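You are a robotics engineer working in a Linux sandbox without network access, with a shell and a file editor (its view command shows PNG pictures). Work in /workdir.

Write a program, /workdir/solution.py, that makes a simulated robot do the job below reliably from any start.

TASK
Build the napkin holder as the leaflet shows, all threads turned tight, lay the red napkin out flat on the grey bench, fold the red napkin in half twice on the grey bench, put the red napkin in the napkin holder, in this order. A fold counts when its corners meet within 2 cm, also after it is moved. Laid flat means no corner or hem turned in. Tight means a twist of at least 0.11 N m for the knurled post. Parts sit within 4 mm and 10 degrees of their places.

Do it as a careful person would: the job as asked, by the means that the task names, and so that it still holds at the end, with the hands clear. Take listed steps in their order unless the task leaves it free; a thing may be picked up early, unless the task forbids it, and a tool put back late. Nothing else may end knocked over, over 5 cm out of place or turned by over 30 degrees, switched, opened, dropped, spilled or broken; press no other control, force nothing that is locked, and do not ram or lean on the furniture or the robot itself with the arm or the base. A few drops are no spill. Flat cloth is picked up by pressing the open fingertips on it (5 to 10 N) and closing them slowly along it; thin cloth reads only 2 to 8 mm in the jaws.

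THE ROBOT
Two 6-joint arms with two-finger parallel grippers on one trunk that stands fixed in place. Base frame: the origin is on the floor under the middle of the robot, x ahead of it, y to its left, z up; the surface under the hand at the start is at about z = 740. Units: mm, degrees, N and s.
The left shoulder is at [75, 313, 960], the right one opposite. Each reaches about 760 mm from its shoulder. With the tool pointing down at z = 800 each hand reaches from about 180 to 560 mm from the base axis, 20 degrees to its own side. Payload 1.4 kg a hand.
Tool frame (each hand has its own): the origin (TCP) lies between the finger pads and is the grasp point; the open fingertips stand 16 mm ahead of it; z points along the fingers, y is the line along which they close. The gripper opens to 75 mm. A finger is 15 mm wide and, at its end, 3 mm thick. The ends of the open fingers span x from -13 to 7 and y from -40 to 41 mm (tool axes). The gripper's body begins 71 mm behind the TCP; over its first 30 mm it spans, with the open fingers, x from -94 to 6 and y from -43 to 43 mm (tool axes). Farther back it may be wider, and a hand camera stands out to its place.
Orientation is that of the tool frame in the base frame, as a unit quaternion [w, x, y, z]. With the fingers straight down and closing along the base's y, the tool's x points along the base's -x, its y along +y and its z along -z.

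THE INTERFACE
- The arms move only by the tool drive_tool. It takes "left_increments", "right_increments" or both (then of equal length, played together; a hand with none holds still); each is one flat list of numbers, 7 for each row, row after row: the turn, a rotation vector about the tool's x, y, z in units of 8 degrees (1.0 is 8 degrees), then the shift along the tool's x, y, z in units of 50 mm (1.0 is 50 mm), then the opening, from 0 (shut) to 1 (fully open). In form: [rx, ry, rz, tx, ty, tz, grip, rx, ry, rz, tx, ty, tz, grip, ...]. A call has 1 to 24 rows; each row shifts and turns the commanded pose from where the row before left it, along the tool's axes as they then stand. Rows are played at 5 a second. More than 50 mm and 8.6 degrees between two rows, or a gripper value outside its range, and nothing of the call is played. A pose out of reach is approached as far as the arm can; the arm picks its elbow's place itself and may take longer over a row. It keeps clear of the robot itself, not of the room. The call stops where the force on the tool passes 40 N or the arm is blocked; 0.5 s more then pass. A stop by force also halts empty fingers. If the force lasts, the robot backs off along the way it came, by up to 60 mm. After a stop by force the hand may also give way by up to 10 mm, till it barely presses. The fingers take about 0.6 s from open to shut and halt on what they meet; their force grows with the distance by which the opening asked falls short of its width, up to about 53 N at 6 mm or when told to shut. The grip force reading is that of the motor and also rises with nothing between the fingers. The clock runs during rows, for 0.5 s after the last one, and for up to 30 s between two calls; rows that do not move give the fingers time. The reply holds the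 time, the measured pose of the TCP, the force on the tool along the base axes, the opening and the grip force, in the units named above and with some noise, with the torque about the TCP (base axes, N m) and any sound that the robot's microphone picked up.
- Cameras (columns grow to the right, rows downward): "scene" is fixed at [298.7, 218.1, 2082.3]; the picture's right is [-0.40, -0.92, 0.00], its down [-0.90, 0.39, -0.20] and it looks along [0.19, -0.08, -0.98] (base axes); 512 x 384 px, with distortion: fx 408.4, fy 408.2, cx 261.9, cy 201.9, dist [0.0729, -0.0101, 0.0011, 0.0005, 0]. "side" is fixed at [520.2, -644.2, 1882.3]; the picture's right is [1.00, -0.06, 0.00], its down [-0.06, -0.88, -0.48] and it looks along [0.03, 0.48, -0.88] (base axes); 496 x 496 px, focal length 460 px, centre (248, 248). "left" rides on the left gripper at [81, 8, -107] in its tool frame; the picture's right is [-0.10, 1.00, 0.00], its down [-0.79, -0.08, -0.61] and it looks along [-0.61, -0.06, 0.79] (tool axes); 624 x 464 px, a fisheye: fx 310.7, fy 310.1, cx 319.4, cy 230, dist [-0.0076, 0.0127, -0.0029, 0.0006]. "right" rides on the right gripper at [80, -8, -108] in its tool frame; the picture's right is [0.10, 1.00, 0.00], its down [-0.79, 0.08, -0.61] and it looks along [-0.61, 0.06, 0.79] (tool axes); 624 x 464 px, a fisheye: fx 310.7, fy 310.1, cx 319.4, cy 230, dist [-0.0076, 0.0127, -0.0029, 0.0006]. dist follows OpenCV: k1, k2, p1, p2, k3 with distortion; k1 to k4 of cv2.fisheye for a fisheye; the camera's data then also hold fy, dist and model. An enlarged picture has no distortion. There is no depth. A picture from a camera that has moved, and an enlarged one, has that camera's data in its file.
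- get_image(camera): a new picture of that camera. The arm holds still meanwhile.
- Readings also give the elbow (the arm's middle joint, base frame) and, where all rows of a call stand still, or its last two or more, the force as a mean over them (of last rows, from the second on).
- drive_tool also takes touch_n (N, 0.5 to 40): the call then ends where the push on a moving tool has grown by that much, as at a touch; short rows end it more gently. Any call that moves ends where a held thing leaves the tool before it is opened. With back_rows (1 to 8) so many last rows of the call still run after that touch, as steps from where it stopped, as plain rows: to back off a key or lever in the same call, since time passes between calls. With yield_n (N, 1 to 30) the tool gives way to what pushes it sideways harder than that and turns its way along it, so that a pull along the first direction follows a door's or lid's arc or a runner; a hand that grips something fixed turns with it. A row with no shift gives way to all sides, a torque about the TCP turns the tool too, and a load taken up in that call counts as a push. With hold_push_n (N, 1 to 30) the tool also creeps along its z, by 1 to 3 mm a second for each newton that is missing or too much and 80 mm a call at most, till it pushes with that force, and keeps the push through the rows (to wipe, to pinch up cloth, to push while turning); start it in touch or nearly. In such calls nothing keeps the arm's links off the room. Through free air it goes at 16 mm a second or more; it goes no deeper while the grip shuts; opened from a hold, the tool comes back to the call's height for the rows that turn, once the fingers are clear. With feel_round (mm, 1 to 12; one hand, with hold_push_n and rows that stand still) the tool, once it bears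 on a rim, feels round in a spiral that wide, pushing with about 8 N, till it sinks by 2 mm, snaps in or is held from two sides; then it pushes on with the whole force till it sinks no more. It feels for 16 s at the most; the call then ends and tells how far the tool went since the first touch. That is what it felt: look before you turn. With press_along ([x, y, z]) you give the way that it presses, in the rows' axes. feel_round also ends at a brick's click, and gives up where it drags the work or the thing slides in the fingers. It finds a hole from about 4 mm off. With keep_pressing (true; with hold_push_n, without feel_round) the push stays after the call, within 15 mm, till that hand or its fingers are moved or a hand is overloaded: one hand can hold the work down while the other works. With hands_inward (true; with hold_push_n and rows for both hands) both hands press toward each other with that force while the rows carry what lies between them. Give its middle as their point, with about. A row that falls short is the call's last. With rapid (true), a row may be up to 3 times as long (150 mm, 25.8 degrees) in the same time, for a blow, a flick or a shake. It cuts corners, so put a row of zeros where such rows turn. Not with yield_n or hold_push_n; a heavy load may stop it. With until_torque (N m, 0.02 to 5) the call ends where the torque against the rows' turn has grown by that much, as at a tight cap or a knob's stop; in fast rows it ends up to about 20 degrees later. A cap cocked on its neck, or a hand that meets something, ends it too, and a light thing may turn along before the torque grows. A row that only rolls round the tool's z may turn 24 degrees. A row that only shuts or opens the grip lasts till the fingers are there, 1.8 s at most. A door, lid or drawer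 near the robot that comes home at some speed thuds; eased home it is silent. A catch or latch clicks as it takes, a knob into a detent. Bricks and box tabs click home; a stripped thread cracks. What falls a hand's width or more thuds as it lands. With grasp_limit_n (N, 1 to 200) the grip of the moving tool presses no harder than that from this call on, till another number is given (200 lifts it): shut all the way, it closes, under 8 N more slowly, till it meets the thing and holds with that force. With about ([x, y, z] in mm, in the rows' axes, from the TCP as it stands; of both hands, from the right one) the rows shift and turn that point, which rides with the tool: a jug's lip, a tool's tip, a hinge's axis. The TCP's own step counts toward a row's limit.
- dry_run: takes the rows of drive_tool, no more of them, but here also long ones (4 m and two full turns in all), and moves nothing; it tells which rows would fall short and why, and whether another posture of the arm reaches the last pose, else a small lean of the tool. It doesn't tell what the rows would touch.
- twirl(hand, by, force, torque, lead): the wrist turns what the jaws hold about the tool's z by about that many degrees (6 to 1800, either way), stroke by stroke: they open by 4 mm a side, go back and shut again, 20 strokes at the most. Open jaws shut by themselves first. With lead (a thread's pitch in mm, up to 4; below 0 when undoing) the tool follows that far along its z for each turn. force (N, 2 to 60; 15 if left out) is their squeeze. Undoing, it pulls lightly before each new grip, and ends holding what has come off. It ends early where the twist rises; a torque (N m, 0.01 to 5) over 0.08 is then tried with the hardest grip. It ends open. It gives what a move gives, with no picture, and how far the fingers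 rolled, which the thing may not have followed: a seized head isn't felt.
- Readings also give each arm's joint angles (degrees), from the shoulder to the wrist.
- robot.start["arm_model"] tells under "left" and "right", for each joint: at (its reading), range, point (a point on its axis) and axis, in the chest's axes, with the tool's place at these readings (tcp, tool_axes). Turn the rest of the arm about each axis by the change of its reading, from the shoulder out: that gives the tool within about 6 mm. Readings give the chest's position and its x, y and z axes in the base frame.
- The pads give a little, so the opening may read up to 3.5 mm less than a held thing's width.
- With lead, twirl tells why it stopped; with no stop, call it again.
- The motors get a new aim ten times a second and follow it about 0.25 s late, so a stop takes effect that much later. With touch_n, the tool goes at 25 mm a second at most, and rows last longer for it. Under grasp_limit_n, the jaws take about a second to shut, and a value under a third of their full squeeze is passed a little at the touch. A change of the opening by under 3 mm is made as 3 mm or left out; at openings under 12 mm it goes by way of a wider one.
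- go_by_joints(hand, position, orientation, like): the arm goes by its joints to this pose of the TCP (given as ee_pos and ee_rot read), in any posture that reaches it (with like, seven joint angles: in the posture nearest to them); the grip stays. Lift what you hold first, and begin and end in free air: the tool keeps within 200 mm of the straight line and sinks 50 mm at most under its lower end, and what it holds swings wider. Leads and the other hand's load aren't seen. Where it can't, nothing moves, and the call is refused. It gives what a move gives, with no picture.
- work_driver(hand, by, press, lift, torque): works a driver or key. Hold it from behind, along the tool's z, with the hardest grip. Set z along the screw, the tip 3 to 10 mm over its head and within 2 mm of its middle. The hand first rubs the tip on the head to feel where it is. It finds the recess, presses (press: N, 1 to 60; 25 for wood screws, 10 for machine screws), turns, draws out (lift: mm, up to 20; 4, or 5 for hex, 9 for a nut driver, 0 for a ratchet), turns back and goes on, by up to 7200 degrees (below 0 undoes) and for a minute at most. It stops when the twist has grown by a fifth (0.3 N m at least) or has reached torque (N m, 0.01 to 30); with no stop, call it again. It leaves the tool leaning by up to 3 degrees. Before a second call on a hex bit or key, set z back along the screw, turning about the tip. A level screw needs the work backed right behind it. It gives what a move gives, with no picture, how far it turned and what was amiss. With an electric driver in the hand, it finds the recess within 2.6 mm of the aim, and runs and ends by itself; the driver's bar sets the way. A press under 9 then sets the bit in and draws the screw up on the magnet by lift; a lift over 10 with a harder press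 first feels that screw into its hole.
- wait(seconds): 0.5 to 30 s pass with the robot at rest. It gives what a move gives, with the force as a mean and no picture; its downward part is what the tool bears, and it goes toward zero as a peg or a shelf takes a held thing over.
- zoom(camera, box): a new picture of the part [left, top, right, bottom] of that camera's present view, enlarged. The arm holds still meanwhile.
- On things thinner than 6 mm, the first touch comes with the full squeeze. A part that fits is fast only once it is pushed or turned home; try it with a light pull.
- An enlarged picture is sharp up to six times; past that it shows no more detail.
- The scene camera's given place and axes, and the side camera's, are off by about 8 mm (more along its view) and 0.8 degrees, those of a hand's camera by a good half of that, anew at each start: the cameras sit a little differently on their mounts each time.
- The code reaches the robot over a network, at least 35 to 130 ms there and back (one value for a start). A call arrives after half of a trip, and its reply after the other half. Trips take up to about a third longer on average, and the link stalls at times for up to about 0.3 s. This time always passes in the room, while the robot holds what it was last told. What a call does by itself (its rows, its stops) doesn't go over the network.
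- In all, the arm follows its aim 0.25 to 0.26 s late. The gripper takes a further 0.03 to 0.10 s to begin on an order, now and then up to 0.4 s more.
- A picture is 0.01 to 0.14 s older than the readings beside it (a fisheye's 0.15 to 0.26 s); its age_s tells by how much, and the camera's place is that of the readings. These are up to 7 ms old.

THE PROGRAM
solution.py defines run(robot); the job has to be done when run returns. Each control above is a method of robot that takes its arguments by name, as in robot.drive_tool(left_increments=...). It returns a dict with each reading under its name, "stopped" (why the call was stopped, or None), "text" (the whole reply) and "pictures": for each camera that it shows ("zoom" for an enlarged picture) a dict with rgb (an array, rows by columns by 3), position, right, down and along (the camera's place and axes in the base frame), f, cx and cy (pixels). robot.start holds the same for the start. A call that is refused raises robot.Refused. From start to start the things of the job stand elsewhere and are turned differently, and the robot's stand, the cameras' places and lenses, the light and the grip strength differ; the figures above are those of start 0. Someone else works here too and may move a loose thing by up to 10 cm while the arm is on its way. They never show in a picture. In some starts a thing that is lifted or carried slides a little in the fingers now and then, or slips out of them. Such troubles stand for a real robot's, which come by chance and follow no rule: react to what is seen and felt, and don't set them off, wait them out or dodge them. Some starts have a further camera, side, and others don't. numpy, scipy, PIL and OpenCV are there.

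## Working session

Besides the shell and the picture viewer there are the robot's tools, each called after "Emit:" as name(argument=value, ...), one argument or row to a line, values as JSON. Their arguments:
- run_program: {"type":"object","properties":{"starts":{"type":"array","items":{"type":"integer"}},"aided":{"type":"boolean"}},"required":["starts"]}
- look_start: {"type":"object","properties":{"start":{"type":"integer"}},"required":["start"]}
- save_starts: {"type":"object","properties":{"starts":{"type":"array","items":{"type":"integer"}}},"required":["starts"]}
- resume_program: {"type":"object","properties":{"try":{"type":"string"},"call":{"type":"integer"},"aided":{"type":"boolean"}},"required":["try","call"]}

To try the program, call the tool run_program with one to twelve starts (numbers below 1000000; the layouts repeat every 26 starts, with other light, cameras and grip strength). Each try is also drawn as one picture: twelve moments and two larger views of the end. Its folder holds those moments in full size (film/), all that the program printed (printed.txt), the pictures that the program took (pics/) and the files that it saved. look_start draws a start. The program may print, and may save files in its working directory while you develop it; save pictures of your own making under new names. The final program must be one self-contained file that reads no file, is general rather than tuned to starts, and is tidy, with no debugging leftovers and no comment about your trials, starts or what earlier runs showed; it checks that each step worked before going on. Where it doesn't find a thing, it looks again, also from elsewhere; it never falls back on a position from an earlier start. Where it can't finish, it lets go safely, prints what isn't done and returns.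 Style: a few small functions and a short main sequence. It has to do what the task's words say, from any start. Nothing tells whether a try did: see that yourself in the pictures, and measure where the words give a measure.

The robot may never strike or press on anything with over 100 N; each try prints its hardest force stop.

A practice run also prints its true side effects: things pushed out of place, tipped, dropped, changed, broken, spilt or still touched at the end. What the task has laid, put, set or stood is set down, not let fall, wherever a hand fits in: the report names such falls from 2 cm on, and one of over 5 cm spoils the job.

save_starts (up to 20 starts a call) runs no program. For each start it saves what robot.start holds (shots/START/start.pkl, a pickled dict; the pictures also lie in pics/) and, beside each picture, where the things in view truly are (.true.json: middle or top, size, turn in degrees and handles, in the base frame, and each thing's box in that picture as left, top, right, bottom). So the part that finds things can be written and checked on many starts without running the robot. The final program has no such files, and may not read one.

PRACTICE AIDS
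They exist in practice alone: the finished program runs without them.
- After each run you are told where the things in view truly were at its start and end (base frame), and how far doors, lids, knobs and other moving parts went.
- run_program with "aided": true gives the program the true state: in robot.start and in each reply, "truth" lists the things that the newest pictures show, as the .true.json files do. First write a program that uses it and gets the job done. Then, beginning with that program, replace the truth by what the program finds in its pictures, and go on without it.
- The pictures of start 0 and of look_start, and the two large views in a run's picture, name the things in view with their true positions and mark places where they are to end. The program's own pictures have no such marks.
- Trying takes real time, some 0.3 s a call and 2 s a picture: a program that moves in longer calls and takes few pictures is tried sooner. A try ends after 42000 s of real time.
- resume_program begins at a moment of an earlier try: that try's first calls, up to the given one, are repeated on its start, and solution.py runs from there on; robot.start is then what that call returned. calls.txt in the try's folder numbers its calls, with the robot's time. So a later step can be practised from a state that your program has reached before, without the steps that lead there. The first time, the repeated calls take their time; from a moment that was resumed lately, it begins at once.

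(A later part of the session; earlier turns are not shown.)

```bash
cd /workdir && cat dev/util.py | head -80; cat tests/fold5.py; head -30 runs/063_start19/log.txt | cut -c1-200
```

```text
import json,pickle,sys
sys.path.insert(0,'/workdir/dev')
from lib import *
from PIL import Image
from mont import mont
np.set_printoptions(precision=2,suppress=True,linewidth=170)
def loadpic(path):
    d=json.load(open(path.replace('.png','.json'))); d['rgb']=np.array(Image.open(path).convert('RGB')); return View(d)
def calls(run):
    f=open(f'/workdir/runs/{run}/calls.pkl','rb'); out=[]
    while True:
        try: out.append(pickle.load(f))
        except EOFError: return out
def save(p,rgb): Image.fromarray(rgb).save(p)
def shot(i): return pickle.load(open(f'/workdir/shots/{i}/start.pkl','rb'))
def truth(i): return json.load(open(f'/workdir/shots/{i}/pics/000_scene.true.json'))['things']
def readpose(r,h):
    w,x,y,z=r[h+'_ee_rot']; return pose(r[h+'_ee_pos'],Rotation.from_quat([x,y,z,w]).as_matrix())
def draw(sights,scale=1,crop=False):
    v=sights[0].view; im=cv2.resize(v.rgb,None,fx=scale,fy=scale,interpolation=cv2.INTER_CUBIC); U=[]
    for s in sights:
        p=s.contour(4.0)[0]; U.append(v.pixels(p))
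        for u in v.pixels(p): cv2.circle(im,tuple(int(a*16) for a in (u+.5)*scale-.5),12,(255,0,255),-1,cv2.LINE_AA,4)
        if hasattr(s,'rays'):
            ok=np.abs(s.misses())<2.5*s.noise
            for u,o in zip(v.pixels(s.rays),ok): cv2.circle(im,tuple(int(a*16) for a in (u+.5)*scale-.5),12,(0,255,0) if o else (255,0,0),-1,cv2.LINE_AA,4)
    if crop and len(np.concatenate(U)):
        U=np.concatenate(U)*scale; a=np.maximum(U.min(0)-25,0).astype(int); b=(U.max(0)+25).astype(int); im=im[a[1]:b[1],a[0]:b[0]]
    return im
def handviews(run):
    """(hand, view, last reading) for each hand picture"""
    out=[];last=None
    for n,a,r in calls(run):
        if 'left_ee_pos' in r: last=r
        if n=='get_image' and a['camera'] in('left','right'): out.append((a['camera'],View(r['pictures'][a['camera']]),last))
    return out
def sildist(solids,T,rays):
    d=[(rays@s.placed(T).outline()[2].T).max(1) for s in solids if s.look]
    return np.min(d,0)
def refine_shape(P,sigma,groups,iters=3):
    """groups: list of (unknowns,[(sight,shapefn)]); joint GN with Schur complement"""
    P0=P.copy();P=P.copy()
    for it in range(iters):
        A=np.diag(1/sigma**2);b=(P-P0)/sigma**2;keep=[];allr=[]
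        for us,ss in groups:
            def f(P): return np.concatenate([sildist(fn(P),s.relation(),s.rays)*s.view.focal[0]/s.noise for s,fn in ss])
            r=f(P);allr.append(r);w=1/(1+(r/2)**2)**2
            Jp=np.array([(f(P+0.02*e)-r)/0.02 for e in np.eye(len(P))]);Ju=[]
            for u in us:
                for k in range(6):
                    u.step[k]+=.005;Ju.append((f(P)-r)/.005);u.step[k]-=.005
            Ju=np.array(Ju);st=np.concatenate([u.step for u in us])
            C=np.linalg.inv((Ju*w)@Ju.T+np.eye(len(st)));B=(Jp*w)@Ju.T;g=(Ju*w)@r+st
            A+=(Jp*w)@Jp.T-B@C@B.T;b+=(Jp*w)@r-B@C@g;keep.append((us,C,B,g))
        dP=-np.linalg.solve(A,b);P+=dP
        for us,C,B,g in keep:
            for u,d in zip(us,(-C@(g+B.T@dP)).reshape(-1,6)): u.step+=d
        print('med',np.median(np.abs(np.concatenate(allr))),P)
    return P
def kept(run,name):
    v=object.__new__(View); v.__dict__=pickle.load(open(f'/workdir/runs/{run}/{name}.pk','rb')); v.tones={}; return v
def loadck(run,n):
    import lib
    class U(pickle.Unpickler):
        def persistent_load(s,i): return None if i=='robot' else getattr(lib,i[2:])
    return U(open(f'/workdir/runs/{run}/ck_{n}.pkl','rb')).load()[:2]
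def drawcloth(c,extra=(),scale=1.0,pad=40):
    im=c.plan.rgb.copy(); P=lambda p: tuple(int(round(v)) for v in c.plan.cells(p)[::-1])
    for p in c.outline[::3]: im[P(p)[::-1]]=(255,255,0)
    for t in c.tips():
        p,d,a=t[:3]; cv2.line(im,P(p),P(p+20*d),(0,0,255),1); cv2.putText(im,'%d'%a,P(p-18*d),0,.4,(0,0,0),1)
    for i,p in enumerate(extra): cv2.circle(im,P(p),4,(0,255,0),1); cv2.putText(im,str(i),P(p),0,.45,(0,255,255),1)
    u=c.plan.cells(c.outline); a=np.maximum(u.min(0)-pad,0).astype(int); b=(u.max(0)+pad).astype(int)
    return cv2.resize(im[a[0]:b[0],a[1]:b[1]],None,fx=scale,fy=scale,interpolation=cv2.INTER_CUBIC)
def ck(run,n):
    room=loadck(run,n)[0]
    for p in room.parts: p.kind={'post':POST,'rail':RAIL}.get(p.kind.name,PLATE)
    return room
PULLS = [[(1.1, 1.09, 40), (1.1, 1.02, 40), (0.73, 0.9, 32), (0.41, 0.62, 16), (0.17, 0.28, 0), (0.04, 0.1, -15), (0, 0.045, -20)],
         [(1.15, 1.09, 40), (1.15, 1.02, 40), (0.8, 0.89, 32), (0.5, 0.6, 16), (0.27, 0.27, 0), (0.1, 0.11, -15), (0, 0.055, -20)],
         [(1.15, 1.09, 40), (1.15, 1.02, 40), (0.8, 0.89, 32), (0.5, 0.6, 16), (0.27, 0.27, 0), (0.07, 0.1, -25), (0, 0.02, -35)],
         [(1.1, 1.09, 40), (1.1, 1.02, 40), (0.71, 0.91, 36), (0.38, 0.62, 25), (0.12, 0.28, 12), (-0.03, 0.135, 7), (-0.06, 0.09, 5), (-0.03, 0.03, 3), (0, 0.005, 0)]]
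tag = ['']
def snap(room, name, cams):
    for cam in cams:
        v = room.rig.picture(cam) if cam == 'side' else getattr(room.rig, cam).picture()
        v.truth = things(room.rig, 'red napkin'); v.off = room.off; v.hands = [(h.pose, h.width) for h in room.rig.hands]; keep(v, f'{tag[0]}_{name}_{cam}')
def watch_hang(d):
    if d.pull is FOLD_PULL: snap(d.room, 'hang', ['side'])
def watch_down(d):
    if d.pull is not ROUGH_PULL: snap(d.room, 'down', ['side'] if d.pull is FOLD_PULL else ['right'])
_pinch_up = pinch_up
def pinch_up(room, cloth, targets):
    out = _pinch_up(room, cloth, targets)
    if tag[0][0] == 'f': snap(room, 'pinch', ['left', 'right'])
    return out
def pair_gaps(tc): return sorted(gaps(tc))
def folds(room, c, story):
    room.mishaps = 0; tag[0] = 'f1'
    d = plan_fold(room, c, False); mark(c, d); d.play(c)
    c = look(room, 'f1'); story.append(f'f1 {pair_gaps(c.tc)[:2]} {c.rectangle()[1].round()}')
    plan_turn(room, c).play(c)
    c = look(room, 't'); story.append(f't {pair_gaps(c.tc)[:2]} {c.rectangle()[1].round()}'); tag[0] = 'f2'
    d = plan_fold(room, c, True); mark(c, d); d.play(c)
    c = look(room, 'f2'); story.append(f'f2 {pair_gaps(c.tc)} {c.rectangle()[1].round()}')
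@guard
def run(robot):
    global HEM_PULL
    room = unbuilt(robot); story = []; neat = False; v = start_no()
    try:
        for k in range(9):
            c = look(room, f'r{k}'); story.append(f'{c.open}'); tag[0] = f'r{k}'
            if flat_corners(c) is not None:
                story.append('FLAT')
                if k >= 5: break
            if k == 8: return
            try:
                HEM_PULL = PULLS[v % 4]
                d = plan_spread(room, c, not neat or c.share > 0.9); mark(c, d); neat = d.pull is HEM_PULL
                story.append((f'N{v % 4}' if neat else 'r') + '*' * (len(d.grips) == 1)); v += neat; d.play(c)
            except Mishap as e:
                print(e); story.append(f'[{str(e)[:22]}]'); room.mishaps += 1
        folds(room, c, story)
    finally: say(' '.join(story))
[checkpoint r0: call 8]
r0 open 0.26 share 0.27: sim 8 real 8 call 8
   hold [478. 138.] [254. 180.] 0.0 1.0 180 -101 False inf
   hold [420. 165.] [254. 180.] 0.0 1.0 102 -95 False inf
   hold [494.  85.] [254. 180.] 0.0 1.0 97 -112 False inf
   hold [376. -29.] [254. 180.] 0.0 1.0 85 30 False inf
   hold [489.  43.] [254. 180.] 0.0 1.0 79 -120 False inf
   hold [418. -17.] [254. 180.] 0.0 1.0 72 40 False inf
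   hold [475.  13.] [254. 180.] 0.0 1.0 68 -127 False inf
   hold [306.   2.] [254. 180.] 0.0 1.0 64 16 False inf
   hold [222.  79.] [376. -29.] 0.5 0.0 59 55 False inf
   hold [462.   4.] [254. 180.] 0.0 1.0 58 -130 False inf
   hold [222.  79.] [418. -17.] 0.5 0.0 44 64 False inf
   hold [222.  79.] [462.   4.] 0.5 0.0 35 73 False inf
   hold [222.  79.] [475.  13.] 0.5 0.0 34 75 False inf
   hold [222.  79.] [478. 138.] 0.5 0.0 22 -77 False inf
   hold [222.  79.] [489.  43.] 0.5 0.0 18 82 False inf
   hold [222.  79.] [494.  85.] 0.5 0.0 15 -89 False inf
   hold [222.  79.] [420. 165.] 0.5 0.0 14 -66 False inf
   hold [376. -29.] [494.  85.] 0.0 0.0 -33 134 False inf
   hold [376. -29.] [478. 138.] 0.0 0.0 -34 148 False inf
   hold [306.   2.] [475.  13.] 0.0 0.0 -41 94 False inf
   hold [475.  13.] [420. 165.] 0.0 0.0 -44 -160 False inf
   hold [418. -17.] [478. 138.] 0.0 0.0 -44 159 False inf
   hold [306.   2.] [462.   4.] 0.0 0.0 -44 91 False inf
   hold [306.   2.] [494.  85.] 0.0 0.0 -45 114 False inf
   hold [306.   2.] [489.  43.] 0.0 0.0 -46 103 False inf
   hold [462.   4.] [420. 165.] 0.0 0.0 -47 -165 False inf
   hold [376. -29.] [420. 165.] 0.0 0.0 -50 167 False inf
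   hold [418. -17.] [420. 165.] 0.0 0.0 -55 180 False inf
```

```bash
cd /workdir && grep -v "hold \[" runs/063_start19/log.txt | head -20 | cut -c1-200; ./py - <<'E'
from util import *
C=calls('063_start19'); print(len(C)); r=C[-1][2]; print(C[-1][0], r['right_ee_pos'], r['right_ee_rot'], r['left_ee_pos'])
room=ck('063_start19',8)
for h in room.rig.hands: h.update(r); h.command=h.read.copy(); h.opening=h.width
h=room.rig.right
print(h.pose, h.slack(h.aim), room.clearance(h,[h.aim, park_pose(room,h)]), room.clearance(h,[h.aim],other=False))
for b in room.obstacles():
    balls=place_balls(h.aim,hand_balls(h.opening)); d=(b.distance(balls[:,:3])-balls[:,3]).min()
    if d<60: print(b.centre, b.half if hasattr(b,'half') else '', d)
print(len(room.clutter), [ (b.centre.round(), b.reach) for b in room.clutter])
E
```

```text
[checkpoint r0: call 8]
r0 open 0.26 share 0.27: sim 8 real 8 call 8
   plan 58 [('left', [399.0, 141.0], 145, [30, 32, 50]), ('right', [331.0, 27.0], 115, [0, 25, 38])] [600. 110. 742.]
   [17 stopped] stopped in row 5 (right hand): the held thing left the tool; the commanded pose is now the measured one
   pinched 1.5 [('left', 1.9), ('right', 3.2)]
   lift None [1.6, 3.2]
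   stretch 158 311 [ 9. 10.  9. 11. 12. 11. 10. 10. 12. 11. 11. 12. 13. 16.] 1.6 3.2
   pull None
   down None [1.6, 3.2]
0.26 r
Traceback (most recent call last):
  File "solution.py", line 2517, in run
    try: f(_Log(robot))
         ~^^^^^^^^^^^^^
  File "solution.py", line 2609, in run
    c = look(room, f'r{k}'); story.append(f'{c.open}'); tag[0] = f'r{k}'
  File "solution.py", line 2564, in look
    c = find_napkin(room); z = room.rig.last_zoom
  File "solution.py", line 2073, in find_napkin
    park(room, *room.rig.hands)
42
drive_tool [605.3, -49.3, 818.1] [0.24, 0.227, 0.941, 0.08] [197.3, 467.0, 978.9]
[[ -0.82   0.32   0.48 600.34]
 [  0.39   0.92   0.05 -45.78]
 [ -0.42   0.22  -0.88 818.32]
 [  0.     0.     0.     1.  ]] 5.641544000589335 [47.66 88.48] [47.66]
[560.  40. 540.] [395. 595. 200.] 55.793294755916804
[ 661.3  -365.45  740.  ] [ 72.6  160.53 250.  ] 47.65621776059032
10 [(array([781., 201., 740.]), np.float64(180.82645802859932)), (array([ 881., -431.,  740.]), np.float64(282.2551875259657)), (array([ 846., -164.,  740.]), np.float64(285.9098195981006)), (array([ 797., -338.,  740.]), np.float64(283.78117051470394)), (array([ 661., -365.,  740.]), np.float64(335.8414025796061)), (array([213., 420., 740.]), np.float64(64.22616289332565)), (array([391., 474., 740.]), np.float64(111.50784725749125)), (array([294., 361., 740.]), np.float64(43.22036556994862)), (array([399., 404., 740.]), np.float64(111.50784725749125)), (array([176., 372., 740.]), np.float64(43.22036556994862))]
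```

```bash
cd /workdir && cat tests/edgelab.py; cat tests/stow2.py; cat build.py
```

```text
VAR = [(50, 66, 7, 0), (50, 66, 7, 1), (32, 48, 7, 1), (60, 74, 7, 1)]
D, OPEN, PRESS, STILL = VAR[(run_no() - 79) % len(VAR)]
def press_and_close(rig, openings):
    rests = {h: moved(h.aim, -6 * Z) for h in openings}
    rig.drive({h: [(h.pushing(r, -s * PRESS * Z, FINGERTIPS), OPEN) for s in (0, 0.5, 1, 1)] for h, r in rests.items()})
    ws = [*np.arange(OPEN - 6, 11, -6), 0, 0]; way = np.r_[rig.inward, 0]
    at_ = lambda r, w: moved(r, STILL * (OPEN - max(w, 5)) / 2 * way)
    rig.drive({h: [(h.pushing(at_(r, w), -PRESS * Z, FINGERTIPS) @ shift(0.6 * (i % 2)), w) for i, w in enumerate(ws)] for h, r in rests.items()})
    sweep(rig, {h: [at_(r, 0)] * 2 for h, r in rests.items()}, 15)
    snap(rig.room, 'pinch', ['left', 'right']); say('   pinch', [h.width for h in rig.hands], carry(inv(rig.frame), tcs(rig.room)).round().astype(int).tolist())
def edge_drape(room, c, inward):
    frame, size = c.rectangle(); k = np.abs(inward @ frame[:2, :2]).argmax(); inward = frame[:2, k] * np.sign(frame[:2, k] @ inward); along = square_to(inward)
    ps = []
    for s in (1, -1):
        line = c.centre + s * along * (187 / 2 - 20) - np.arange(140)[::-1, None] * inward
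        edge = line[np.argmax(c.read(c.depth, line) > 0)]
        ps.append(Pinch(edge + (D - OPEN / 2) * inward, -inward, opening=OPEN, exact=False))
    room.rig.inward, room.rig.room = inward, room
    return fold_drape(room, ps)
@guard
def run(robot):
    room, _ = restore(robot, '078_start3', 146); relink(room); say(D, OPEN, PRESS, STILL)
    c = look(room, 'f2'); tag[0] = 's0'
    d = edge_drape(room, c, X[:2]); room.rig.frame = d.start; mark(c, d); d.width -= 4; say('   start', carry(inv(d.start), c.tc).round().astype(int).tolist()); d.play(c)
    c = look(room, 's0'); say(f's0 {pair_gaps(c.tc)[-1]} {c.rectangle()[1].round()} {offs(d, c.tc)}')
FOLD_KINDS = ((28, 70, True, 7, 6), (14, 52))
def tipzoom(room, name):
    h = room.rig.right; v = h.picture(); keep(v, name)
    a, b = (carry(g.pose, FINGERTIPS) for g in room.rig.hands)
    tc = carry(inv(flat_pose(*b[:2], heading(a - b) - 90, b[2])), tcs(room))
    say('  ', name, round(b[2] - 742), tc.round().astype(int).tolist(), norm(tc).round(), [h.width for h in room.rig.hands], round(norm(a - b)), round(a[2] - b[2]))
@guard
def run(robot):
    room, _ = restore(robot, '074_start3', 109); relink(room); rig = room.rig
    c = look(room, 't'); tag[0] = 'f2'
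    d = plan_fold(room, c, np.array([.5, -.87])); d.width -= 4
    d.shifts = pinch_up(room, c, {hand: (path[0], d.grips[hand][1]) for hand, path in d.paths(0, 1).items()})
    checkpoint(room, 'pinched', d.shifts[rig.right]); tipzoom(room, 'z0')
    for k in range(1, 13):
        sweep(rig, d.paths(k, k + 1), 40); tipzoom(room, f'z{k}')
    rig.drive({hand: [(path[0], 18)] * 3 + [(path[1], 18)] * 2 for hand, path in d.paths(-2).items()})
    c = look(room, 'f2'); say(f'f2 {pair_gaps(c.tc)[-1]} {c.rectangle()[1].round()} {offs(d, c.tc)}')
"""build.py [test.py]: concatenate src/*.py (+ dev tail + test) into solution.py"""
import sys,glob
src=''.join(open(f).read() for f in sorted(glob.glob('/workdir/src/*.py')))
open('/workdir/dev/lib.py','w').write(src)
if len(sys.argv)>1:
    src+=open('/workdir/dev/devtail.py').read()+'\n'+''.join(open(f).read()+'\n' for f in sys.argv[1:])
compile(src,'solution.py','exec')
open('/workdir/solution.py','w').write(src)
```

```bash
cd /workdir && ./py - <<'E'
from sub import sub
sub('c_plan.py', '''    aside, chance = hand.side * 110 * Y + 40 * Z, room.chance
''', '''    aside, inward, chance = hand.side * 110 * Y + 40 * Z, 60 * Z - 180 * X, room.chance
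''')
sub('c_plan.py', '''(60 * Z, 60 * Z, 1), (0, 0, 1)]
''', '''(60 * Z, 60 * Z, 1), (0, 0, 1)]
    ways += [(inward, 0, 0), (0, inward, 0), (inward, 0, 1), (0, inward, 1)]
''')
sub('i_napkin.py', 'FOLD_KINDS = ((28, 70, True), (14, 52))', 'FOLD_KINDS = ((28, 70, True, 7, 6), (14, 52))')
sub('i_napkin.py', '''-inward, opening=66) for line in lines]''', '''-inward, exact=False, opening=66, press=7, pace=6) for line in lines]''')
E
cat > tests/batch1.py <<'E'
ROUGH = {'0': ROUGH_PULL,
 '1': Pull([(375,359,0),(375,345,0)], [(345,336,0),(303,320,0),(261,303,0),(218,284,0),(176,258,-4),(134,215,-8),(95,163,-12),(59,108,-16),(26,55,-20)], [(0,13,-20)], 55),
 '2': Pull([(375,359,0),(375,345,0)], [(310,336,0),(228,303,0),(150,241,-8),(82,150,-16),(29,65,-20)], [(0,13,-20)],55),
 '4': Pull([(290,372,0),(290,360,0)], [(335,360,0),(380,360,0),(380,345,0),(270,315,0),(150,245,-8),(65,135,-16),(16,52,-20)], [(0,13,-20)],55)}
def watch_hang(d):
    if tag[0][:1] in 'fs': snap(d.room, 'hang', ['side'])
    else: d.room.rig.robot.get_image(camera='scene')
    print('   hang', offs(d, tcs(d.room)))
def watch_down(d): pass
def cycle(room, c, story, k):
    room.mishaps = 0; tag[0] = f'f1_{k}'
    d = plan_fold(room, c); mark(c, d); d.play(c)
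    c = look(room, f'f1_{k}'); story.append(f'f1{pair_gaps(c.tc)[:2]}'); print('   laid', offs(d, c.tc))
    if pair_gaps(c.tc)[1] > 35: return
    s = plan_turn(room, c); s.play(c)
    c = look(room, f't_{k}'); story.append(f't{pair_gaps(c.tc)[:2]}'); tag[0] = f'f2_{k}'
    by = (-4, 0, 4)[(start_no() + k) % 3]
    d = plan_fold(room, c, s.opened); mark(c, d); d.width += by; d.play(c)
    c = look(room, f'f2_{k}'); story.append(f'f2({by}) {pair_gaps(c.tc)[-1]}'); print('   laid', offs(d, c.tc))
    if pair_gaps(c.tc)[-1] > 50: return
    tag[0] = f's_{k}'
    d = fold_drape(room, edge_pinches(c, X[:2])); mark(c, d); d.width -= 4; print('   start', carry(inv(d.start), c.tc).round().astype(int).tolist()); d.play(c)
    c = look(room, f's_{k}'); story.append(f's {pair_gaps(c.tc)[-1]}'); print('   laid', offs(d, c.tc))
@guard
def run(robot):
    global ROUGH_PULL
    room = unbuilt(robot); story = []; neat = False; v = start_no()
    try:
        for k in range(30):
            try:
                c = look(room, f'r{k}'); story.append(f'{c.open * 100:.0f}'); tag[0] = f'r{k}'
                flat = flat_corners(c) is not None
                if _tm.time() - robot.t0 > (2700 if flat else 2800): return
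                if flat:
                    story.append('FLAT'); neat = False; cycle(room, c, story, k); continue
                name = list(ROUGH)[v % 4]; ROUGH_PULL = ROUGH[name]
                d = plan_spread(room, c, not neat or c.share > 0.8); mark(c, d); neat = d.pull is HEM_PULL
                story.append(('N' if neat else 'r' + name) + '*' * (len(d.grips) == 1)); print('   variant', story[-1]); v += not neat; d.play(c)
            except Mishap as e:
                print(e); story.append(f'[{str(e)[:16]}]'); room.mishaps += 1
                if any(h.width < 10 for h in room.rig.hands): let_go(room.rig, dict.fromkeys(room.rig.hands, 42), 30)
    finally: say(' '.join(story))
E
python3 build.py tests/cloth_common.py tests/batch1.py && ./py - <<'E'
from util import *
C=calls('063_start19'); r=C[-1][2]
room=ck('063_start19',8)
for h in room.rig.hands: h.update(r); h.command=h.read.copy(); h.opening=h.width
h=room.rig.right
print(len(route(room,h,park_pose(room,h),12)))
E
```

```text
20
```

Emit:
run_program(
  starts=[0,2,3,5,6,9,11,13,16,19,21,24],
  aided=true,
)

```text
start 0: the program ran to its end; ended at 615 s after 330 calls; force stops 0; side effects: napkin is still touched; picture: runs/090_start0/film.png
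truly, at the start (base frame, mm): napkin holder middle [537.0, -248.0, 752.0], turned -5.0 degrees; name plate middle [352.0, 384.0, 769.0], turned -74.0 degrees; wire rail middle [519.0, 466.0, 778.0], turned -74.0 degrees; knurled post middle [588.0, 343.0, 751.0], turned -77.0 degrees; wire rail middle [538.0, 399.0, 778.0], turned -74.0 degrees; knurled post middle [347.0, 472.0, 757.0], turned 119.0 degrees; red napkin middle [464.0, 161.0, 760.0], its own corners [[499.0, 186.0, 740.0], [564.0, 106.0, 744.0], [428.0, 88.0, 741.0], [367.0, 278.0, 741.0]], 23% lying open; grey bench top [648.0, 80.0, 740.0], turned -90.0 degrees; napkin holder top [537.0, -248.0, 752.0], turned -5.0 degrees; rail board middle [476.0, 418.0, 755.0], turned -74.0 degrees
truly, at the end (base frame, mm): napkin holder middle [537.0, -248.0, 752.0], turned -5.0 degrees; name plate middle [353.0, 384.0, 769.0], turned -74.0 degrees; wire rail middle [519.0, 466.0, 778.0], turned -74.0 degrees; knurled post middle [588.0, 343.0, 751.0], turned -77.0 degrees; wire rail middle [538.0, 399.0, 778.0], turned -74.0 degrees; knurled post middle [347.0, 472.0, 757.0], turned 120.0 degrees; red napkin middle [448.0, 68.0, 746.0], its own corners [[375.0, -96.0, 741.0], [395.0, -86.0, 741.0], [622.0, 91.0, 742.0], [621.0, 92.0, 741.0]], 41% lying open; grey bench top [648.0, 80.0, 740.0], turned -90.0 degrees; napkin holder top [537.0, -248.0, 752.0], turned -5.0 degrees; rail board middle [476.0, 418.0, 755.0], turned -74.0 degrees; leaflet middle [855.0, -233.0, 873.0], turned -104.0 degrees; teal t-shirt middle [882.0, 250.0, 781.0], its own corners (two of the hem, then the upper outer ends) [[838.0, 114.0, 742.0], [863.0, 250.0, 741.0], [959.0, 164.0, 743.0], [803.0, 180.0, 741.0]], the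 middle of its top edge [891.0, 389.0, 749.0], 13% lying open
23 r0 41 r1 73 r2 85 N 95 FLAT f1[4, 14] t[5, 15] [a pinch did not ] 46 r4 97 N 97 FLAT f1[2, 5] t[2, 6] [the right hand c]
EXC Mishap('the right hand cannot reach [503.  -7. 820.]') ['run:2742', 'let_go:2393', 'drive:621', 'rows:543']

start 2: the program ran to its end; ended at 1107 s after 590 calls; force stops 0; side effects: none; picture: runs/090_start2/film.png
truly, at the start (base frame, mm): napkin holder middle [501.0, -301.0, 752.0], turned -152.0 degrees; name plate middle [334.0, 392.0, 769.0], turned -69.0 degrees; wire rail middle [491.0, 491.0, 778.0], turned -69.0 degrees; knurled post middle [388.0, 492.0, 757.0], turned -115.0 degrees; wire rail middle [517.0, 426.0, 778.0], turned -69.0 degrees; knurled post middle [673.0, 387.0, 751.0], turned 4.0 degrees; red napkin middle [492.0, 147.0, 760.0], its own corners [[519.0, 202.0, 741.0], [597.0, 111.0, 741.0], [521.0, 47.0, 741.0], [347.0, 227.0, 741.0]], 24% lying open; grey bench top [648.0, 80.0, 740.0], turned -90.0 degrees; napkin holder top [501.0, -301.0, 752.0], turned -152.0 degrees; rail board middle [453.0, 439.0, 755.0], turned -69.0 degrees
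truly, at the end (base frame, mm): napkin holder middle [501.0, -301.0, 752.0], turned -152.0 degrees; name plate middle [334.0, 392.0, 769.0], turned -69.0 degrees; wire rail middle [491.0, 491.0, 778.0], turned -69.0 degrees; knurled post middle [388.0, 492.0, 757.0], turned -115.0 degrees; wire rail middle [517.0, 426.0, 778.0], turned -69.0 degrees; knurled post middle [673.0, 387.0, 751.0], turned 4.0 degrees; red napkin middle [477.0, 86.0, 744.0], its own corners [[277.0, 140.0, 748.0], [317.0, 182.0, 741.0], [604.0, 190.0, 741.0], [532.0, 16.0, 766.0]], 46% lying open; grey bench top [648.0, 80.0, 740.0], turned -90.0 degrees; napkin holder top [501.0, -301.0, 752.0], turned -152.0 degrees; rail board middle [453.0, 439.0, 755.0], turned -69.0 degrees
24 r2 79 N 97 FLAT f1[1, 5] t[1, 4] f2(0) 30 s 54 28 r4 23 r0 48 N 92 r1 86 N 97 FLAT f1[3, 4] t[4, 5] f2(0) 30 s 19 25 r2 24 r4 44 r0 41 r1 47 r2 44 N 48 r4 46

start 3: the program ran to its end; ended at 1045 s after 574 calls; force stops 0; side effects: none; picture: runs/090_start3/film.png
truly, at the start (base frame, mm): napkin holder middle [508.0, -368.0, 752.0], turned 42.0 degrees; name plate middle [340.0, 391.0, 769.0], turned -103.0 degrees; wire rail middle [527.0, 383.0, 778.0], turned -103.0 degrees; knurled post middle [647.0, 407.0, 751.0], turned 43.0 degrees; wire rail middle [510.0, 315.0, 778.0], turned -103.0 degrees; knurled post middle [386.0, 378.0, 760.0], turned -58.0 degrees; red napkin middle [506.0, -6.0, 759.0], its own corners [[539.0, 16.0, 741.0], [593.0, -76.0, 742.0], [491.0, -103.0, 741.0], [377.0, 105.0, 741.0]], 24% lying open; grey bench top [648.0, -20.0, 740.0], turned -90.0 degrees; napkin holder top [508.0, -368.0, 752.0], turned 42.0 degrees; rail board middle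 [465.0, 361.0, 755.0], turned -103.0 degrees
truly, at the end (base frame, mm): napkin holder middle [508.0, -368.0, 752.0], turned 42.0 degrees; name plate middle [340.0, 391.0, 769.0], turned -103.0 degrees; wire rail middle [527.0, 383.0, 778.0], turned -103.0 degrees; knurled post middle [647.0, 407.0, 751.0], turned 43.0 degrees; wire rail middle [510.0, 315.0, 778.0], turned -103.0 degrees; knurled post middle [386.0, 378.0, 760.0], turned -58.0 degrees; red napkin middle [456.0, 39.0, 742.0], its own corners [[279.0, 233.0, 741.0], [632.0, 220.0, 741.0], [639.0, -144.0, 747.0], [272.0, -142.0, 741.0]], 96% lying open; grey bench top [648.0, -20.0, 740.0], turned -90.0 degrees; napkin holder top [508.0, -368.0, 752.0], turned 42.0 degrees; rail board middle [465.0, 361.0, 755.0], turned -103.0 degrees
24 r4 81 N 99 FLAT f1[5, 8] t[6, 8] f2(4) 24 s 27 26 r0 20 r1 49 N 81 N 73 r2 92 N 95 FLAT f1[7, 9] t[6, 9] f2(-4) 17 s 51 27 r4 33 r0 68 N 89 r1 96 N 96

start 5: the program ran to its end; ended at 232 s after 163 calls; force stops 0; side effects: napkin is still touched; picture: runs/090_start5/film.png
truly, at the start (base frame, mm): napkin holder middle [574.0, -336.0, 752.0], turned 9.0 degrees; name plate middle [350.0, 416.0, 769.0], turned -91.0 degrees; wire rail middle [534.0, 447.0, 778.0], turned -91.0 degrees; knurled post middle [640.0, 336.0, 757.0], turned -41.0 degrees; wire rail middle [533.0, 377.0, 778.0], turned -91.0 degrees; knurled post middle [488.0, 532.0, 751.0], turned -94.0 degrees; red napkin middle [533.0, 66.0, 758.0], its own corners [[567.0, 91.0, 741.0], [633.0, 8.0, 751.0], [538.0, -43.0, 741.0], [408.0, 171.0, 741.0]], 26% lying open; grey bench top [698.0, 30.0, 740.0], turned -90.0 degrees; napkin holder top [574.0,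 -336.0, 752.0], turned 9.0 degrees; rail board middle [478.0, 413.0, 755.0], turned -91.0 degrees
truly, at the end (base frame, mm): napkin holder middle [574.0, -336.0, 752.0], turned 9.0 degrees; name plate middle [350.0, 416.0, 769.0], turned -91.0 degrees; wire rail middle [534.0, 447.0, 778.0], turned -91.0 degrees; knurled post middle [640.0, 336.0, 757.0], turned -41.0 degrees; wire rail middle [533.0, 377.0, 778.0], turned -91.0 degrees; knurled post middle [488.0, 532.0, 751.0], turned -94.0 degrees; red napkin middle [501.0, 9.0, 742.0], its own corners [[397.0, 185.0, 741.0], [694.0, -44.0, 741.0], [694.0, -47.0, 743.0], [404.0, 178.0, 742.0]], 47% lying open; grey bench top [698.0, 30.0, 740.0], turned -90.0 degrees; napkin holder top [574.0, -336.0, 752.0], turned 9.0 degrees; rail board middle [478.0, 413.0, 755.0], turned -91.0 degrees; teal t-shirt middle [932.0, 200.0, 781.0], its own corners (two of the hem, then the upper outer ends) [[888.0, 64.0, 742.0], [913.0, 200.0, 741.0], [1009.0, 114.0, 743.0], [853.0, 130.0, 741.0]], the middle of its top edge [941.0, 339.0, 749.0], 13% lying open
26 r1 85 N 99 FLAT f1[3, 9] t[3, 9] [the left hand ca]
EXC Mishap('the left hand cannot reach [520.  59. 870.]') ['run:2742', 'let_go:2393', 'drive:621', 'rows:543']

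start 6: the program ran to its end; ended at 1161 s after 582 calls; force stops 0; side effects: none; picture: runs/090_start6/film.png
truly, at the start (base frame, mm): napkin holder middle [403.0, -390.0, 752.0], turned -173.0 degrees; name plate middle [292.0, 275.0, 769.0], turned -68.0 degrees; wire rail middle [449.0, 375.0, 778.0], turned -68.0 degrees; knurled post middle [372.0, 245.0, 760.0], turned -41.0 degrees; wire rail middle [475.0, 310.0, 778.0], turned -68.0 degrees; knurled post middle [231.0, 359.0, 751.0], turned 111.0 degrees; red napkin middle [383.0, 43.0, 759.0], its own corners [[432.0, 77.0, 740.0], [462.0, -41.0, 752.0], [358.0, -62.0, 741.0], [289.0, 183.0, 741.0]], 24% lying open; grey bench top [548.0, -70.0, 740.0], turned -90.0 degrees; napkin holder top [403.0, -390.0, 752.0], turned -173.0 degrees; rail board middle [411.0, 322.0, 755.0], turned -68.0 degrees
truly, at the end (base frame, mm): napkin holder middle [403.0, -390.0, 752.0], turned -173.0 degrees; name plate middle [292.0, 275.0, 769.0], turned -68.0 degrees; wire rail middle [449.0, 375.0, 778.0], turned -68.0 degrees; knurled post middle [372.0, 245.0, 760.0], turned -41.0 degrees; wire rail middle [475.0, 310.0, 778.0], turned -68.0 degrees; knurled post middle [231.0, 359.0, 751.0], turned 111.0 degrees; red napkin middle [364.0, -2.0, 742.0], its own corners [[522.0, 203.0, 744.0], [556.0, -172.0, 743.0], [228.0, -197.0, 741.0], [209.0, 171.0, 742.0]], 85% lying open; grey bench top [548.0, -70.0, 740.0], turned -90.0 degrees; napkin holder top [403.0, -390.0, 752.0], turned -173.0 degrees; rail board middle [411.0, 322.0, 755.0], turned -68.0 degrees
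24 r2 34 r4 26 r0 25 r1 36 r2 41 r4 72 N 94 N 92 r0 76 N 96 r1 84 N 89 r2 84 N 96 r4 84 N 92 r0 75 N 91 r1 84 N 92 r2 84 N 85

start 9: the program ran to its end; ended at 1073 s after 568 calls; force stops 0; side effects: none; picture: runs/090_start9/film.png
truly, at the start (base frame, mm): napkin holder middle [418.0, -387.0, 752.0], turned 17.0 degrees; name plate middle [310.0, 366.0, 769.0], turned -106.0 degrees; wire rail middle [496.0, 350.0, 778.0], turned -106.0 degrees; knurled post middle [395.0, 349.0, 760.0], turned 24.0 degrees; wire rail middle [477.0, 283.0, 778.0], turned -106.0 degrees; knurled post middle [515.0, 385.0, 758.0], turned 97.0 degrees; red napkin middle [368.0, 50.0, 757.0], its own corners [[406.0, 94.0, 740.0], [479.0, 15.0, 749.0], [350.0, -19.0, 741.0], [227.0, 154.0, 742.0]], 30% lying open; grey bench top [548.0, -20.0, 740.0], turned -90.0 degrees; napkin holder top [418.0, -387.0, 752.0], turned 17.0 degrees; rail board middle [433.0, 331.0, 755.0], turned -106.0 degrees
truly, at the end (base frame, mm): napkin holder middle [418.0, -387.0, 752.0], turned 17.0 degrees; name plate middle [310.0, 366.0, 769.0], turned -106.0 degrees; wire rail middle [496.0, 350.0, 778.0], turned -106.0 degrees; knurled post middle [395.0, 349.0, 760.0], turned 24.0 degrees; wire rail middle [477.0, 283.0, 778.0], turned -106.0 degrees; knurled post middle [526.0, 386.0, 756.0], turned 7.0 degrees; red napkin middle [491.0, 14.0, 742.0], its own corners [[579.0, 191.0, 764.0], [585.0, -142.0, 741.0], [323.0, -169.0, 741.0], [360.0, 146.0, 741.0]], 80% lying open; grey bench top [548.0, -20.0, 740.0], turned -90.0 degrees; napkin holder top [418.0, -387.0, 752.0], turned 17.0 degrees; rail board middle [433.0, 331.0, 755.0], turned -106.0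 degrees
30 r1 62 r2 82 N 93 N 92 N 83 r4 97 FLAT f1[5, 11] t[6, 12] f2(-4) 40 s 43 25 r0 18 r1 29 r2 23 r4 38 r0 34 r1 39 r2 68 r4 81 r0 [a pinch did not ] 80 r1 80

start 11: the program ran to its end; ended at 1119 s after 623 calls; force stops 0; side effects: none; picture: runs/090_start11/film.png
truly, at the start (base frame, mm): napkin holder middle [503.0, -443.0, 752.0], turned 88.0 degrees; name plate middle [421.0, 345.0, 769.0], turned -110.0 degrees; wire rail middle [605.0, 315.0, 778.0], turned -110.0 degrees; knurled post middle [527.0, 320.0, 760.0], turned 72.0 degrees; wire rail middle [581.0, 249.0, 778.0], turned -110.0 degrees; knurled post middle [341.0, 263.0, 751.0], turned 38.0 degrees; red napkin middle [532.0, -27.0, 758.0], its own corners [[565.0, 5.0, 741.0], [623.0, -92.0, 744.0], [531.0, -133.0, 741.0], [401.0, 71.0, 741.0]], 27% lying open; grey bench top [698.0, -120.0, 740.0], turned -90.0 degrees; napkin holder top [503.0, -443.0, 752.0], turned 88.0 degrees; rail board middle [542.0, 301.0, 755.0], turned -110.0 degrees
truly, at the end (base frame, mm): napkin holder middle [503.0, -443.0, 752.0], turned 88.0 degrees; name plate middle [421.0, 345.0, 769.0], turned -110.0 degrees; wire rail middle [605.0, 315.0, 778.0], turned -110.0 degrees; knurled post middle [527.0, 320.0, 760.0], turned 72.0 degrees; wire rail middle [581.0, 249.0, 778.0], turned -110.0 degrees; knurled post middle [341.0, 263.0, 751.0], turned 38.0 degrees; red napkin middle [537.0, -67.0, 742.0], its own corners [[617.0, 125.0, 742.0], [628.0, -238.0, 752.0], [381.0, -265.0, 742.0], [365.0, 103.0, 741.0]], 76% lying open; grey bench top [698.0, -120.0, 740.0], turned -90.0 degrees; napkin holder top [503.0, -443.0, 752.0], turned 88.0 degrees; rail board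 middle [542.0, 301.0, 755.0], turned -110.0 degrees
27 r4 83 N 90 r0 [a pinch did not ] 96 r1 84 N 93 r2 97 N 97 r4 95 N 98 FLAT f1[8, 11] t[7, 12] [a pinch did not ] 47 r0 37 r1 48 r2 49 r4 70 N 90 r0 84 r1 90 N 99 r2 97 r4 86 r0 76

start 13: the program ran to its end; ended at 111 s after 68 calls; force stops 0; side effects: none; picture: runs/090_start13/film.png
truly, at the start (base frame, mm): napkin holder middle [520.0, -267.0, 752.0], turned 100.0 degrees; name plate middle [360.0, 339.0, 769.0], turned -75.0 degrees; wire rail middle [527.0, 421.0, 778.0], turned -75.0 degrees; knurled post middle [559.0, 469.0, 758.0], turned 120.0 degrees; wire rail middle [545.0, 354.0, 778.0], turned -75.0 degrees; knurled post middle [415.0, 379.0, 760.0], turned 112.0 degrees; red napkin middle [511.0, 86.0, 758.0], its own corners [[548.0, 121.0, 741.0], [614.0, 32.0, 744.0], [482.0, 15.0, 741.0], [401.0, 209.0, 741.0]], 28% lying open; grey bench top [648.0, 30.0, 740.0], turned -90.0 degrees; napkin holder top [520.0, -267.0, 752.0], turned 100.0 degrees; rail board middle [483.0, 373.0, 755.0], turned -75.0 degrees
truly, at the end (base frame, mm): napkin holder middle [520.0, -267.0, 752.0], turned 100.0 degrees; name plate middle [360.0, 339.0, 769.0], turned -75.0 degrees; wire rail middle [527.0, 421.0, 778.0], turned -75.0 degrees; knurled post middle [559.0, 469.0, 758.0], turned 120.0 degrees; wire rail middle [545.0, 354.0, 778.0], turned -75.0 degrees; knurled post middle [415.0, 379.0, 760.0], turned 112.0 degrees; red napkin middle [444.0, 84.0, 741.0], its own corners [[266.0, 274.0, 741.0], [258.0, -103.0, 741.0], [623.0, -94.0, 760.0], [625.0, 265.0, 741.0]], 96% lying open; grey bench top [648.0, 30.0, 740.0], turned -90.0 degrees; napkin holder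 top [520.0, -267.0, 752.0], turned 100.0 degrees; rail board middle [483.0, 373.0, 755.0], turned -75.0 degrees
28 r1 73 N 96 FLAT
EXC IndexError('list index out of range') ['run:2609', 'run:2736', 'cycle:2713', 'mark:2662']

start 16: the program ran to its end; ended at 1070 s after 611 calls; force stops 0; side effects: none; picture: runs/090_start16/film.png
truly, at the start (base frame, mm): napkin holder middle [538.0, -457.0, 752.0], turned 99.0 degrees; name plate middle [363.0, 298.0, 769.0], turned -88.0 degrees; wire rail middle [544.0, 339.0, 778.0], turned -88.0 degrees; knurled post middle [608.0, 300.0, 760.0], turned -59.0 degrees; wire rail middle [546.0, 269.0, 778.0], turned -88.0 degrees; knurled post middle [441.0, 125.0, 751.0], turned -63.0 degrees; red napkin middle [543.0, -75.0, 758.0], its own corners [[575.0, -11.0, 741.0], [653.0, -103.0, 745.0], [507.0, -134.0, 741.0], [419.0, 35.0, 741.0]], 32% lying open; grey bench top [698.0, -120.0, 740.0], turned -90.0 degrees; napkin holder top [538.0, -457.0, 752.0], turned 99.0 degrees; rail board middle [490.0, 302.0, 755.0], turned -88.0 degrees
truly, at the end (base frame, mm): napkin holder middle [538.0, -457.0, 752.0], turned 99.0 degrees; name plate middle [363.0, 298.0, 769.0], turned -88.0 degrees; wire rail middle [544.0, 339.0, 778.0], turned -88.0 degrees; knurled post middle [608.0, 300.0, 760.0], turned -59.0 degrees; wire rail middle [546.0, 269.0, 778.0], turned -88.0 degrees; knurled post middle [520.0, 192.0, 751.0], turned -80.0 degrees; red napkin middle [491.0, -11.0, 742.0], its own corners [[616.0, 145.0, 742.0], [338.0, 192.0, 741.0], [289.0, -172.0, 750.0], [650.0, -193.0, 741.0]], 87% lying open; grey bench top [698.0, -120.0, 740.0], turned -90.0 degrees; napkin holder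 top [538.0, -457.0, 752.0], turned 99.0 degrees; rail board middle [490.0, 302.0, 755.0], turned -88.0 degrees
32 r0 66 N 96 FLAT f1[22, 26] t[22, 27] f2(-4) 104 30 r1 39 r2 40 r4 67 r0 59 N 97 FLAT f1[2, 3] t[2, 3] f2(-4) 26 s 16 25 r1 19 r2 45 N 69 r4 53 r0 63 r1 62 r2 72 r4 87

start 19: the program ran to its end; ended at 1084 s after 558 calls; force stops 0; side effects: none; picture: runs/090_start19/film.png
truly, at the start (base frame, mm): napkin holder middle [399.0, -265.0, 752.0], turned 2.0 degrees; name plate middle [217.0, 411.0, 769.0], turned -84.0 degrees; wire rail middle [395.0, 465.0, 778.0], turned -84.0 degrees; knurled post middle [298.0, 352.0, 760.0], turned -40.0 degrees; wire rail middle [403.0, 395.0, 778.0], turned -84.0 degrees; knurled post middle [180.0, 363.0, 751.0], turned 176.0 degrees; red napkin middle [383.0, 66.0, 758.0], its own corners [[417.0, 91.0, 741.0], [483.0, 8.0, 751.0], [388.0, -43.0, 741.0], [258.0, 171.0, 741.0]], 26% lying open; grey bench top [548.0, 30.0, 740.0], turned -90.0 degrees; napkin holder top [399.0, -265.0, 752.0], turned 2.0 degrees; rail board middle [344.0, 424.0, 755.0], turned -84.0 degrees
truly, at the end (base frame, mm): napkin holder middle [399.0, -265.0, 752.0], turned 2.0 degrees; name plate middle [217.0, 411.0, 769.0], turned -84.0 degrees; wire rail middle [395.0, 465.0, 778.0], turned -84.0 degrees; knurled post middle [298.0, 352.0, 760.0], turned -40.0 degrees; wire rail middle [403.0, 395.0, 778.0], turned -84.0 degrees; knurled post middle [180.0, 363.0, 751.0], turned 176.0 degrees; red napkin middle [534.0, 114.0, 744.0], its own corners [[379.0, 308.0, 743.0], [570.0, 246.0, 762.0], [669.0, -65.0, 741.0], [361.0, -55.0, 746.0]], 72% lying open; grey bench top [548.0, 30.0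, 740.0], turned -90.0 degrees; napkin holder top [399.0, -265.0, 752.0], turned 2.0 degrees; rail board middle [344.0, 424.0, 755.0], turned -84.0 degrees
26 r4* 36 N 48 r0 22 r1 30 r2 30 r4 35 r0 35 r1 64 r2 86 r4 86 N 91 r0 72 N 94 r1 86 N 94 r2 88 r4 84 N 86 r0 72

start 21: the program ran to its end; ended at 1189 s after 616 calls; force stops 0; side effects: none; picture: runs/090_start21/film.png
truly, at the start (base frame, mm): napkin holder middle [452.0, -365.0, 752.0], turned -25.0 degrees; name plate middle [220.0, 283.0, 769.0], turned -82.0 degrees; wire rail middle [396.0, 342.0, 778.0], turned -82.0 degrees; knurled post middle [342.0, 221.0, 757.0], turned -28.0 degrees; wire rail middle [406.0, 273.0, 778.0], turned -82.0 degrees; knurled post middle [401.0, 136.0, 751.0], turned -104.0 degrees; red napkin middle [457.0, -10.0, 757.0], its own corners [[494.0, 35.0, 741.0], [542.0, -74.0, 744.0], [451.0, -112.0, 741.0], [341.0, 107.0, 741.0]], 30% lying open; grey bench top [548.0, -70.0, 740.0], turned -90.0 degrees; napkin holder top [452.0, -365.0, 752.0], turned -25.0 degrees; rail board middle [347.0, 300.0, 755.0], turned -82.0 degrees
truly, at the end (base frame, mm): napkin holder middle [451.0, -365.0, 752.0], turned -25.0 degrees; name plate middle [218.0, 289.0, 769.0], turned -84.0 degrees; wire rail middle [396.0, 345.0, 778.0], turned -84.0 degrees; knurled post middle [308.0, 225.0, 757.0], turned 138.0 degrees; wire rail middle [403.0, 276.0, 778.0], turned -84.0 degrees; knurled post middle [386.0, 108.0, 751.0], turned 55.0 degrees; red napkin middle [533.0, -23.0, 747.0], its own corners [[337.0, 115.0, 741.0], [493.0, -191.0, 745.0], [612.0, -119.0, 763.0], [558.0, 166.0, 741.0]], 60% lying open; grey bench top [548.0, -70.0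, 740.0], turned -90.0 degrees; napkin holder top [451.0, -365.0, 752.0], turned -25.0 degrees; rail board middle [344.0, 305.0, 755.0], turned -84.0 degrees
30 r1 49 r2 76 r4 71 r0 67 r1 79 r2 82 r4 83 r0 74 r1 57 r2 85 r4 78 r0 53 r1 85 r2 93 r4 77 N 94 N 93 N 87 r0 75 N 95 r1 35 r2 37 r4 60

start 24: the program ran to its end; ended at 1086 s after 604 calls; force stops 1, the hardest at 40 N; side effects: none; picture: runs/090_start24/film.png
truly, at the start (base frame, mm): napkin holder middle [486.0, -257.0, 752.0], turned -97.0 degrees; name plate middle [358.0, 464.0, 769.0], turned -79.0 degrees; wire rail middle [531.0, 533.0, 778.0], turned -79.0 degrees; knurled post middle [359.0, 379.0, 757.0], turned -148.0 degrees; wire rail middle [544.0, 464.0, 778.0], turned -79.0 degrees; knurled post middle [506.0, 401.0, 755.0], turned 0.0 degrees; red napkin middle [453.0, 189.0, 762.0], its own corners [[496.0, 220.0, 740.0], [535.0, 120.0, 741.0], [419.0, 118.0, 746.0], [359.0, 324.0, 741.0]], 22% lying open; grey bench top [648.0, 80.0, 740.0], turned -90.0 degrees; napkin holder top [486.0, -257.0, 752.0], turned -97.0 degrees; rail board middle [483.0, 488.0, 755.0], turned -79.0 degrees
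truly, at the end (base frame, mm): napkin holder middle [486.0, -257.0, 752.0], turned -97.0 degrees; name plate middle [358.0, 464.0, 769.0], turned -79.0 degrees; wire rail middle [531.0, 533.0, 778.0], turned -79.0 degrees; knurled post middle [347.0, 384.0, 756.0], turned 163.0 degrees; wire rail middle [544.0, 464.0, 778.0], turned -79.0 degrees; knurled post middle [506.0, 401.0, 755.0], turned 4.0 degrees; red napkin middle [497.0, 140.0, 744.0], its own corners [[599.0, 249.0, 755.0], [371.0, 165.0, 743.0], [312.0, -28.0, 741.0], [593.0, -36.0, 742.0]], 67% lying open; grey bench top [648.0, 80.0, 740.0], turned -90.0 degrees; napkin holder top [486.0, -257.0, 752.0], turned -97.0 degrees; rail board middle [483.0, 488.0, 755.0], turned -79.0 degrees
22 r0 [a pinch did not ] 25 r1 56 N 96 FLAT f1[2, 10] t[2, 10] f2(-4) 30 s 154 27 r2 36 r4 44 r0 42 r1 91 r2 38 r4 35 r0 21 r1* 27 r2 46 N [a pinch did not ] 47 r4 46 N 78 r0 55 r1 65 r2 67
```

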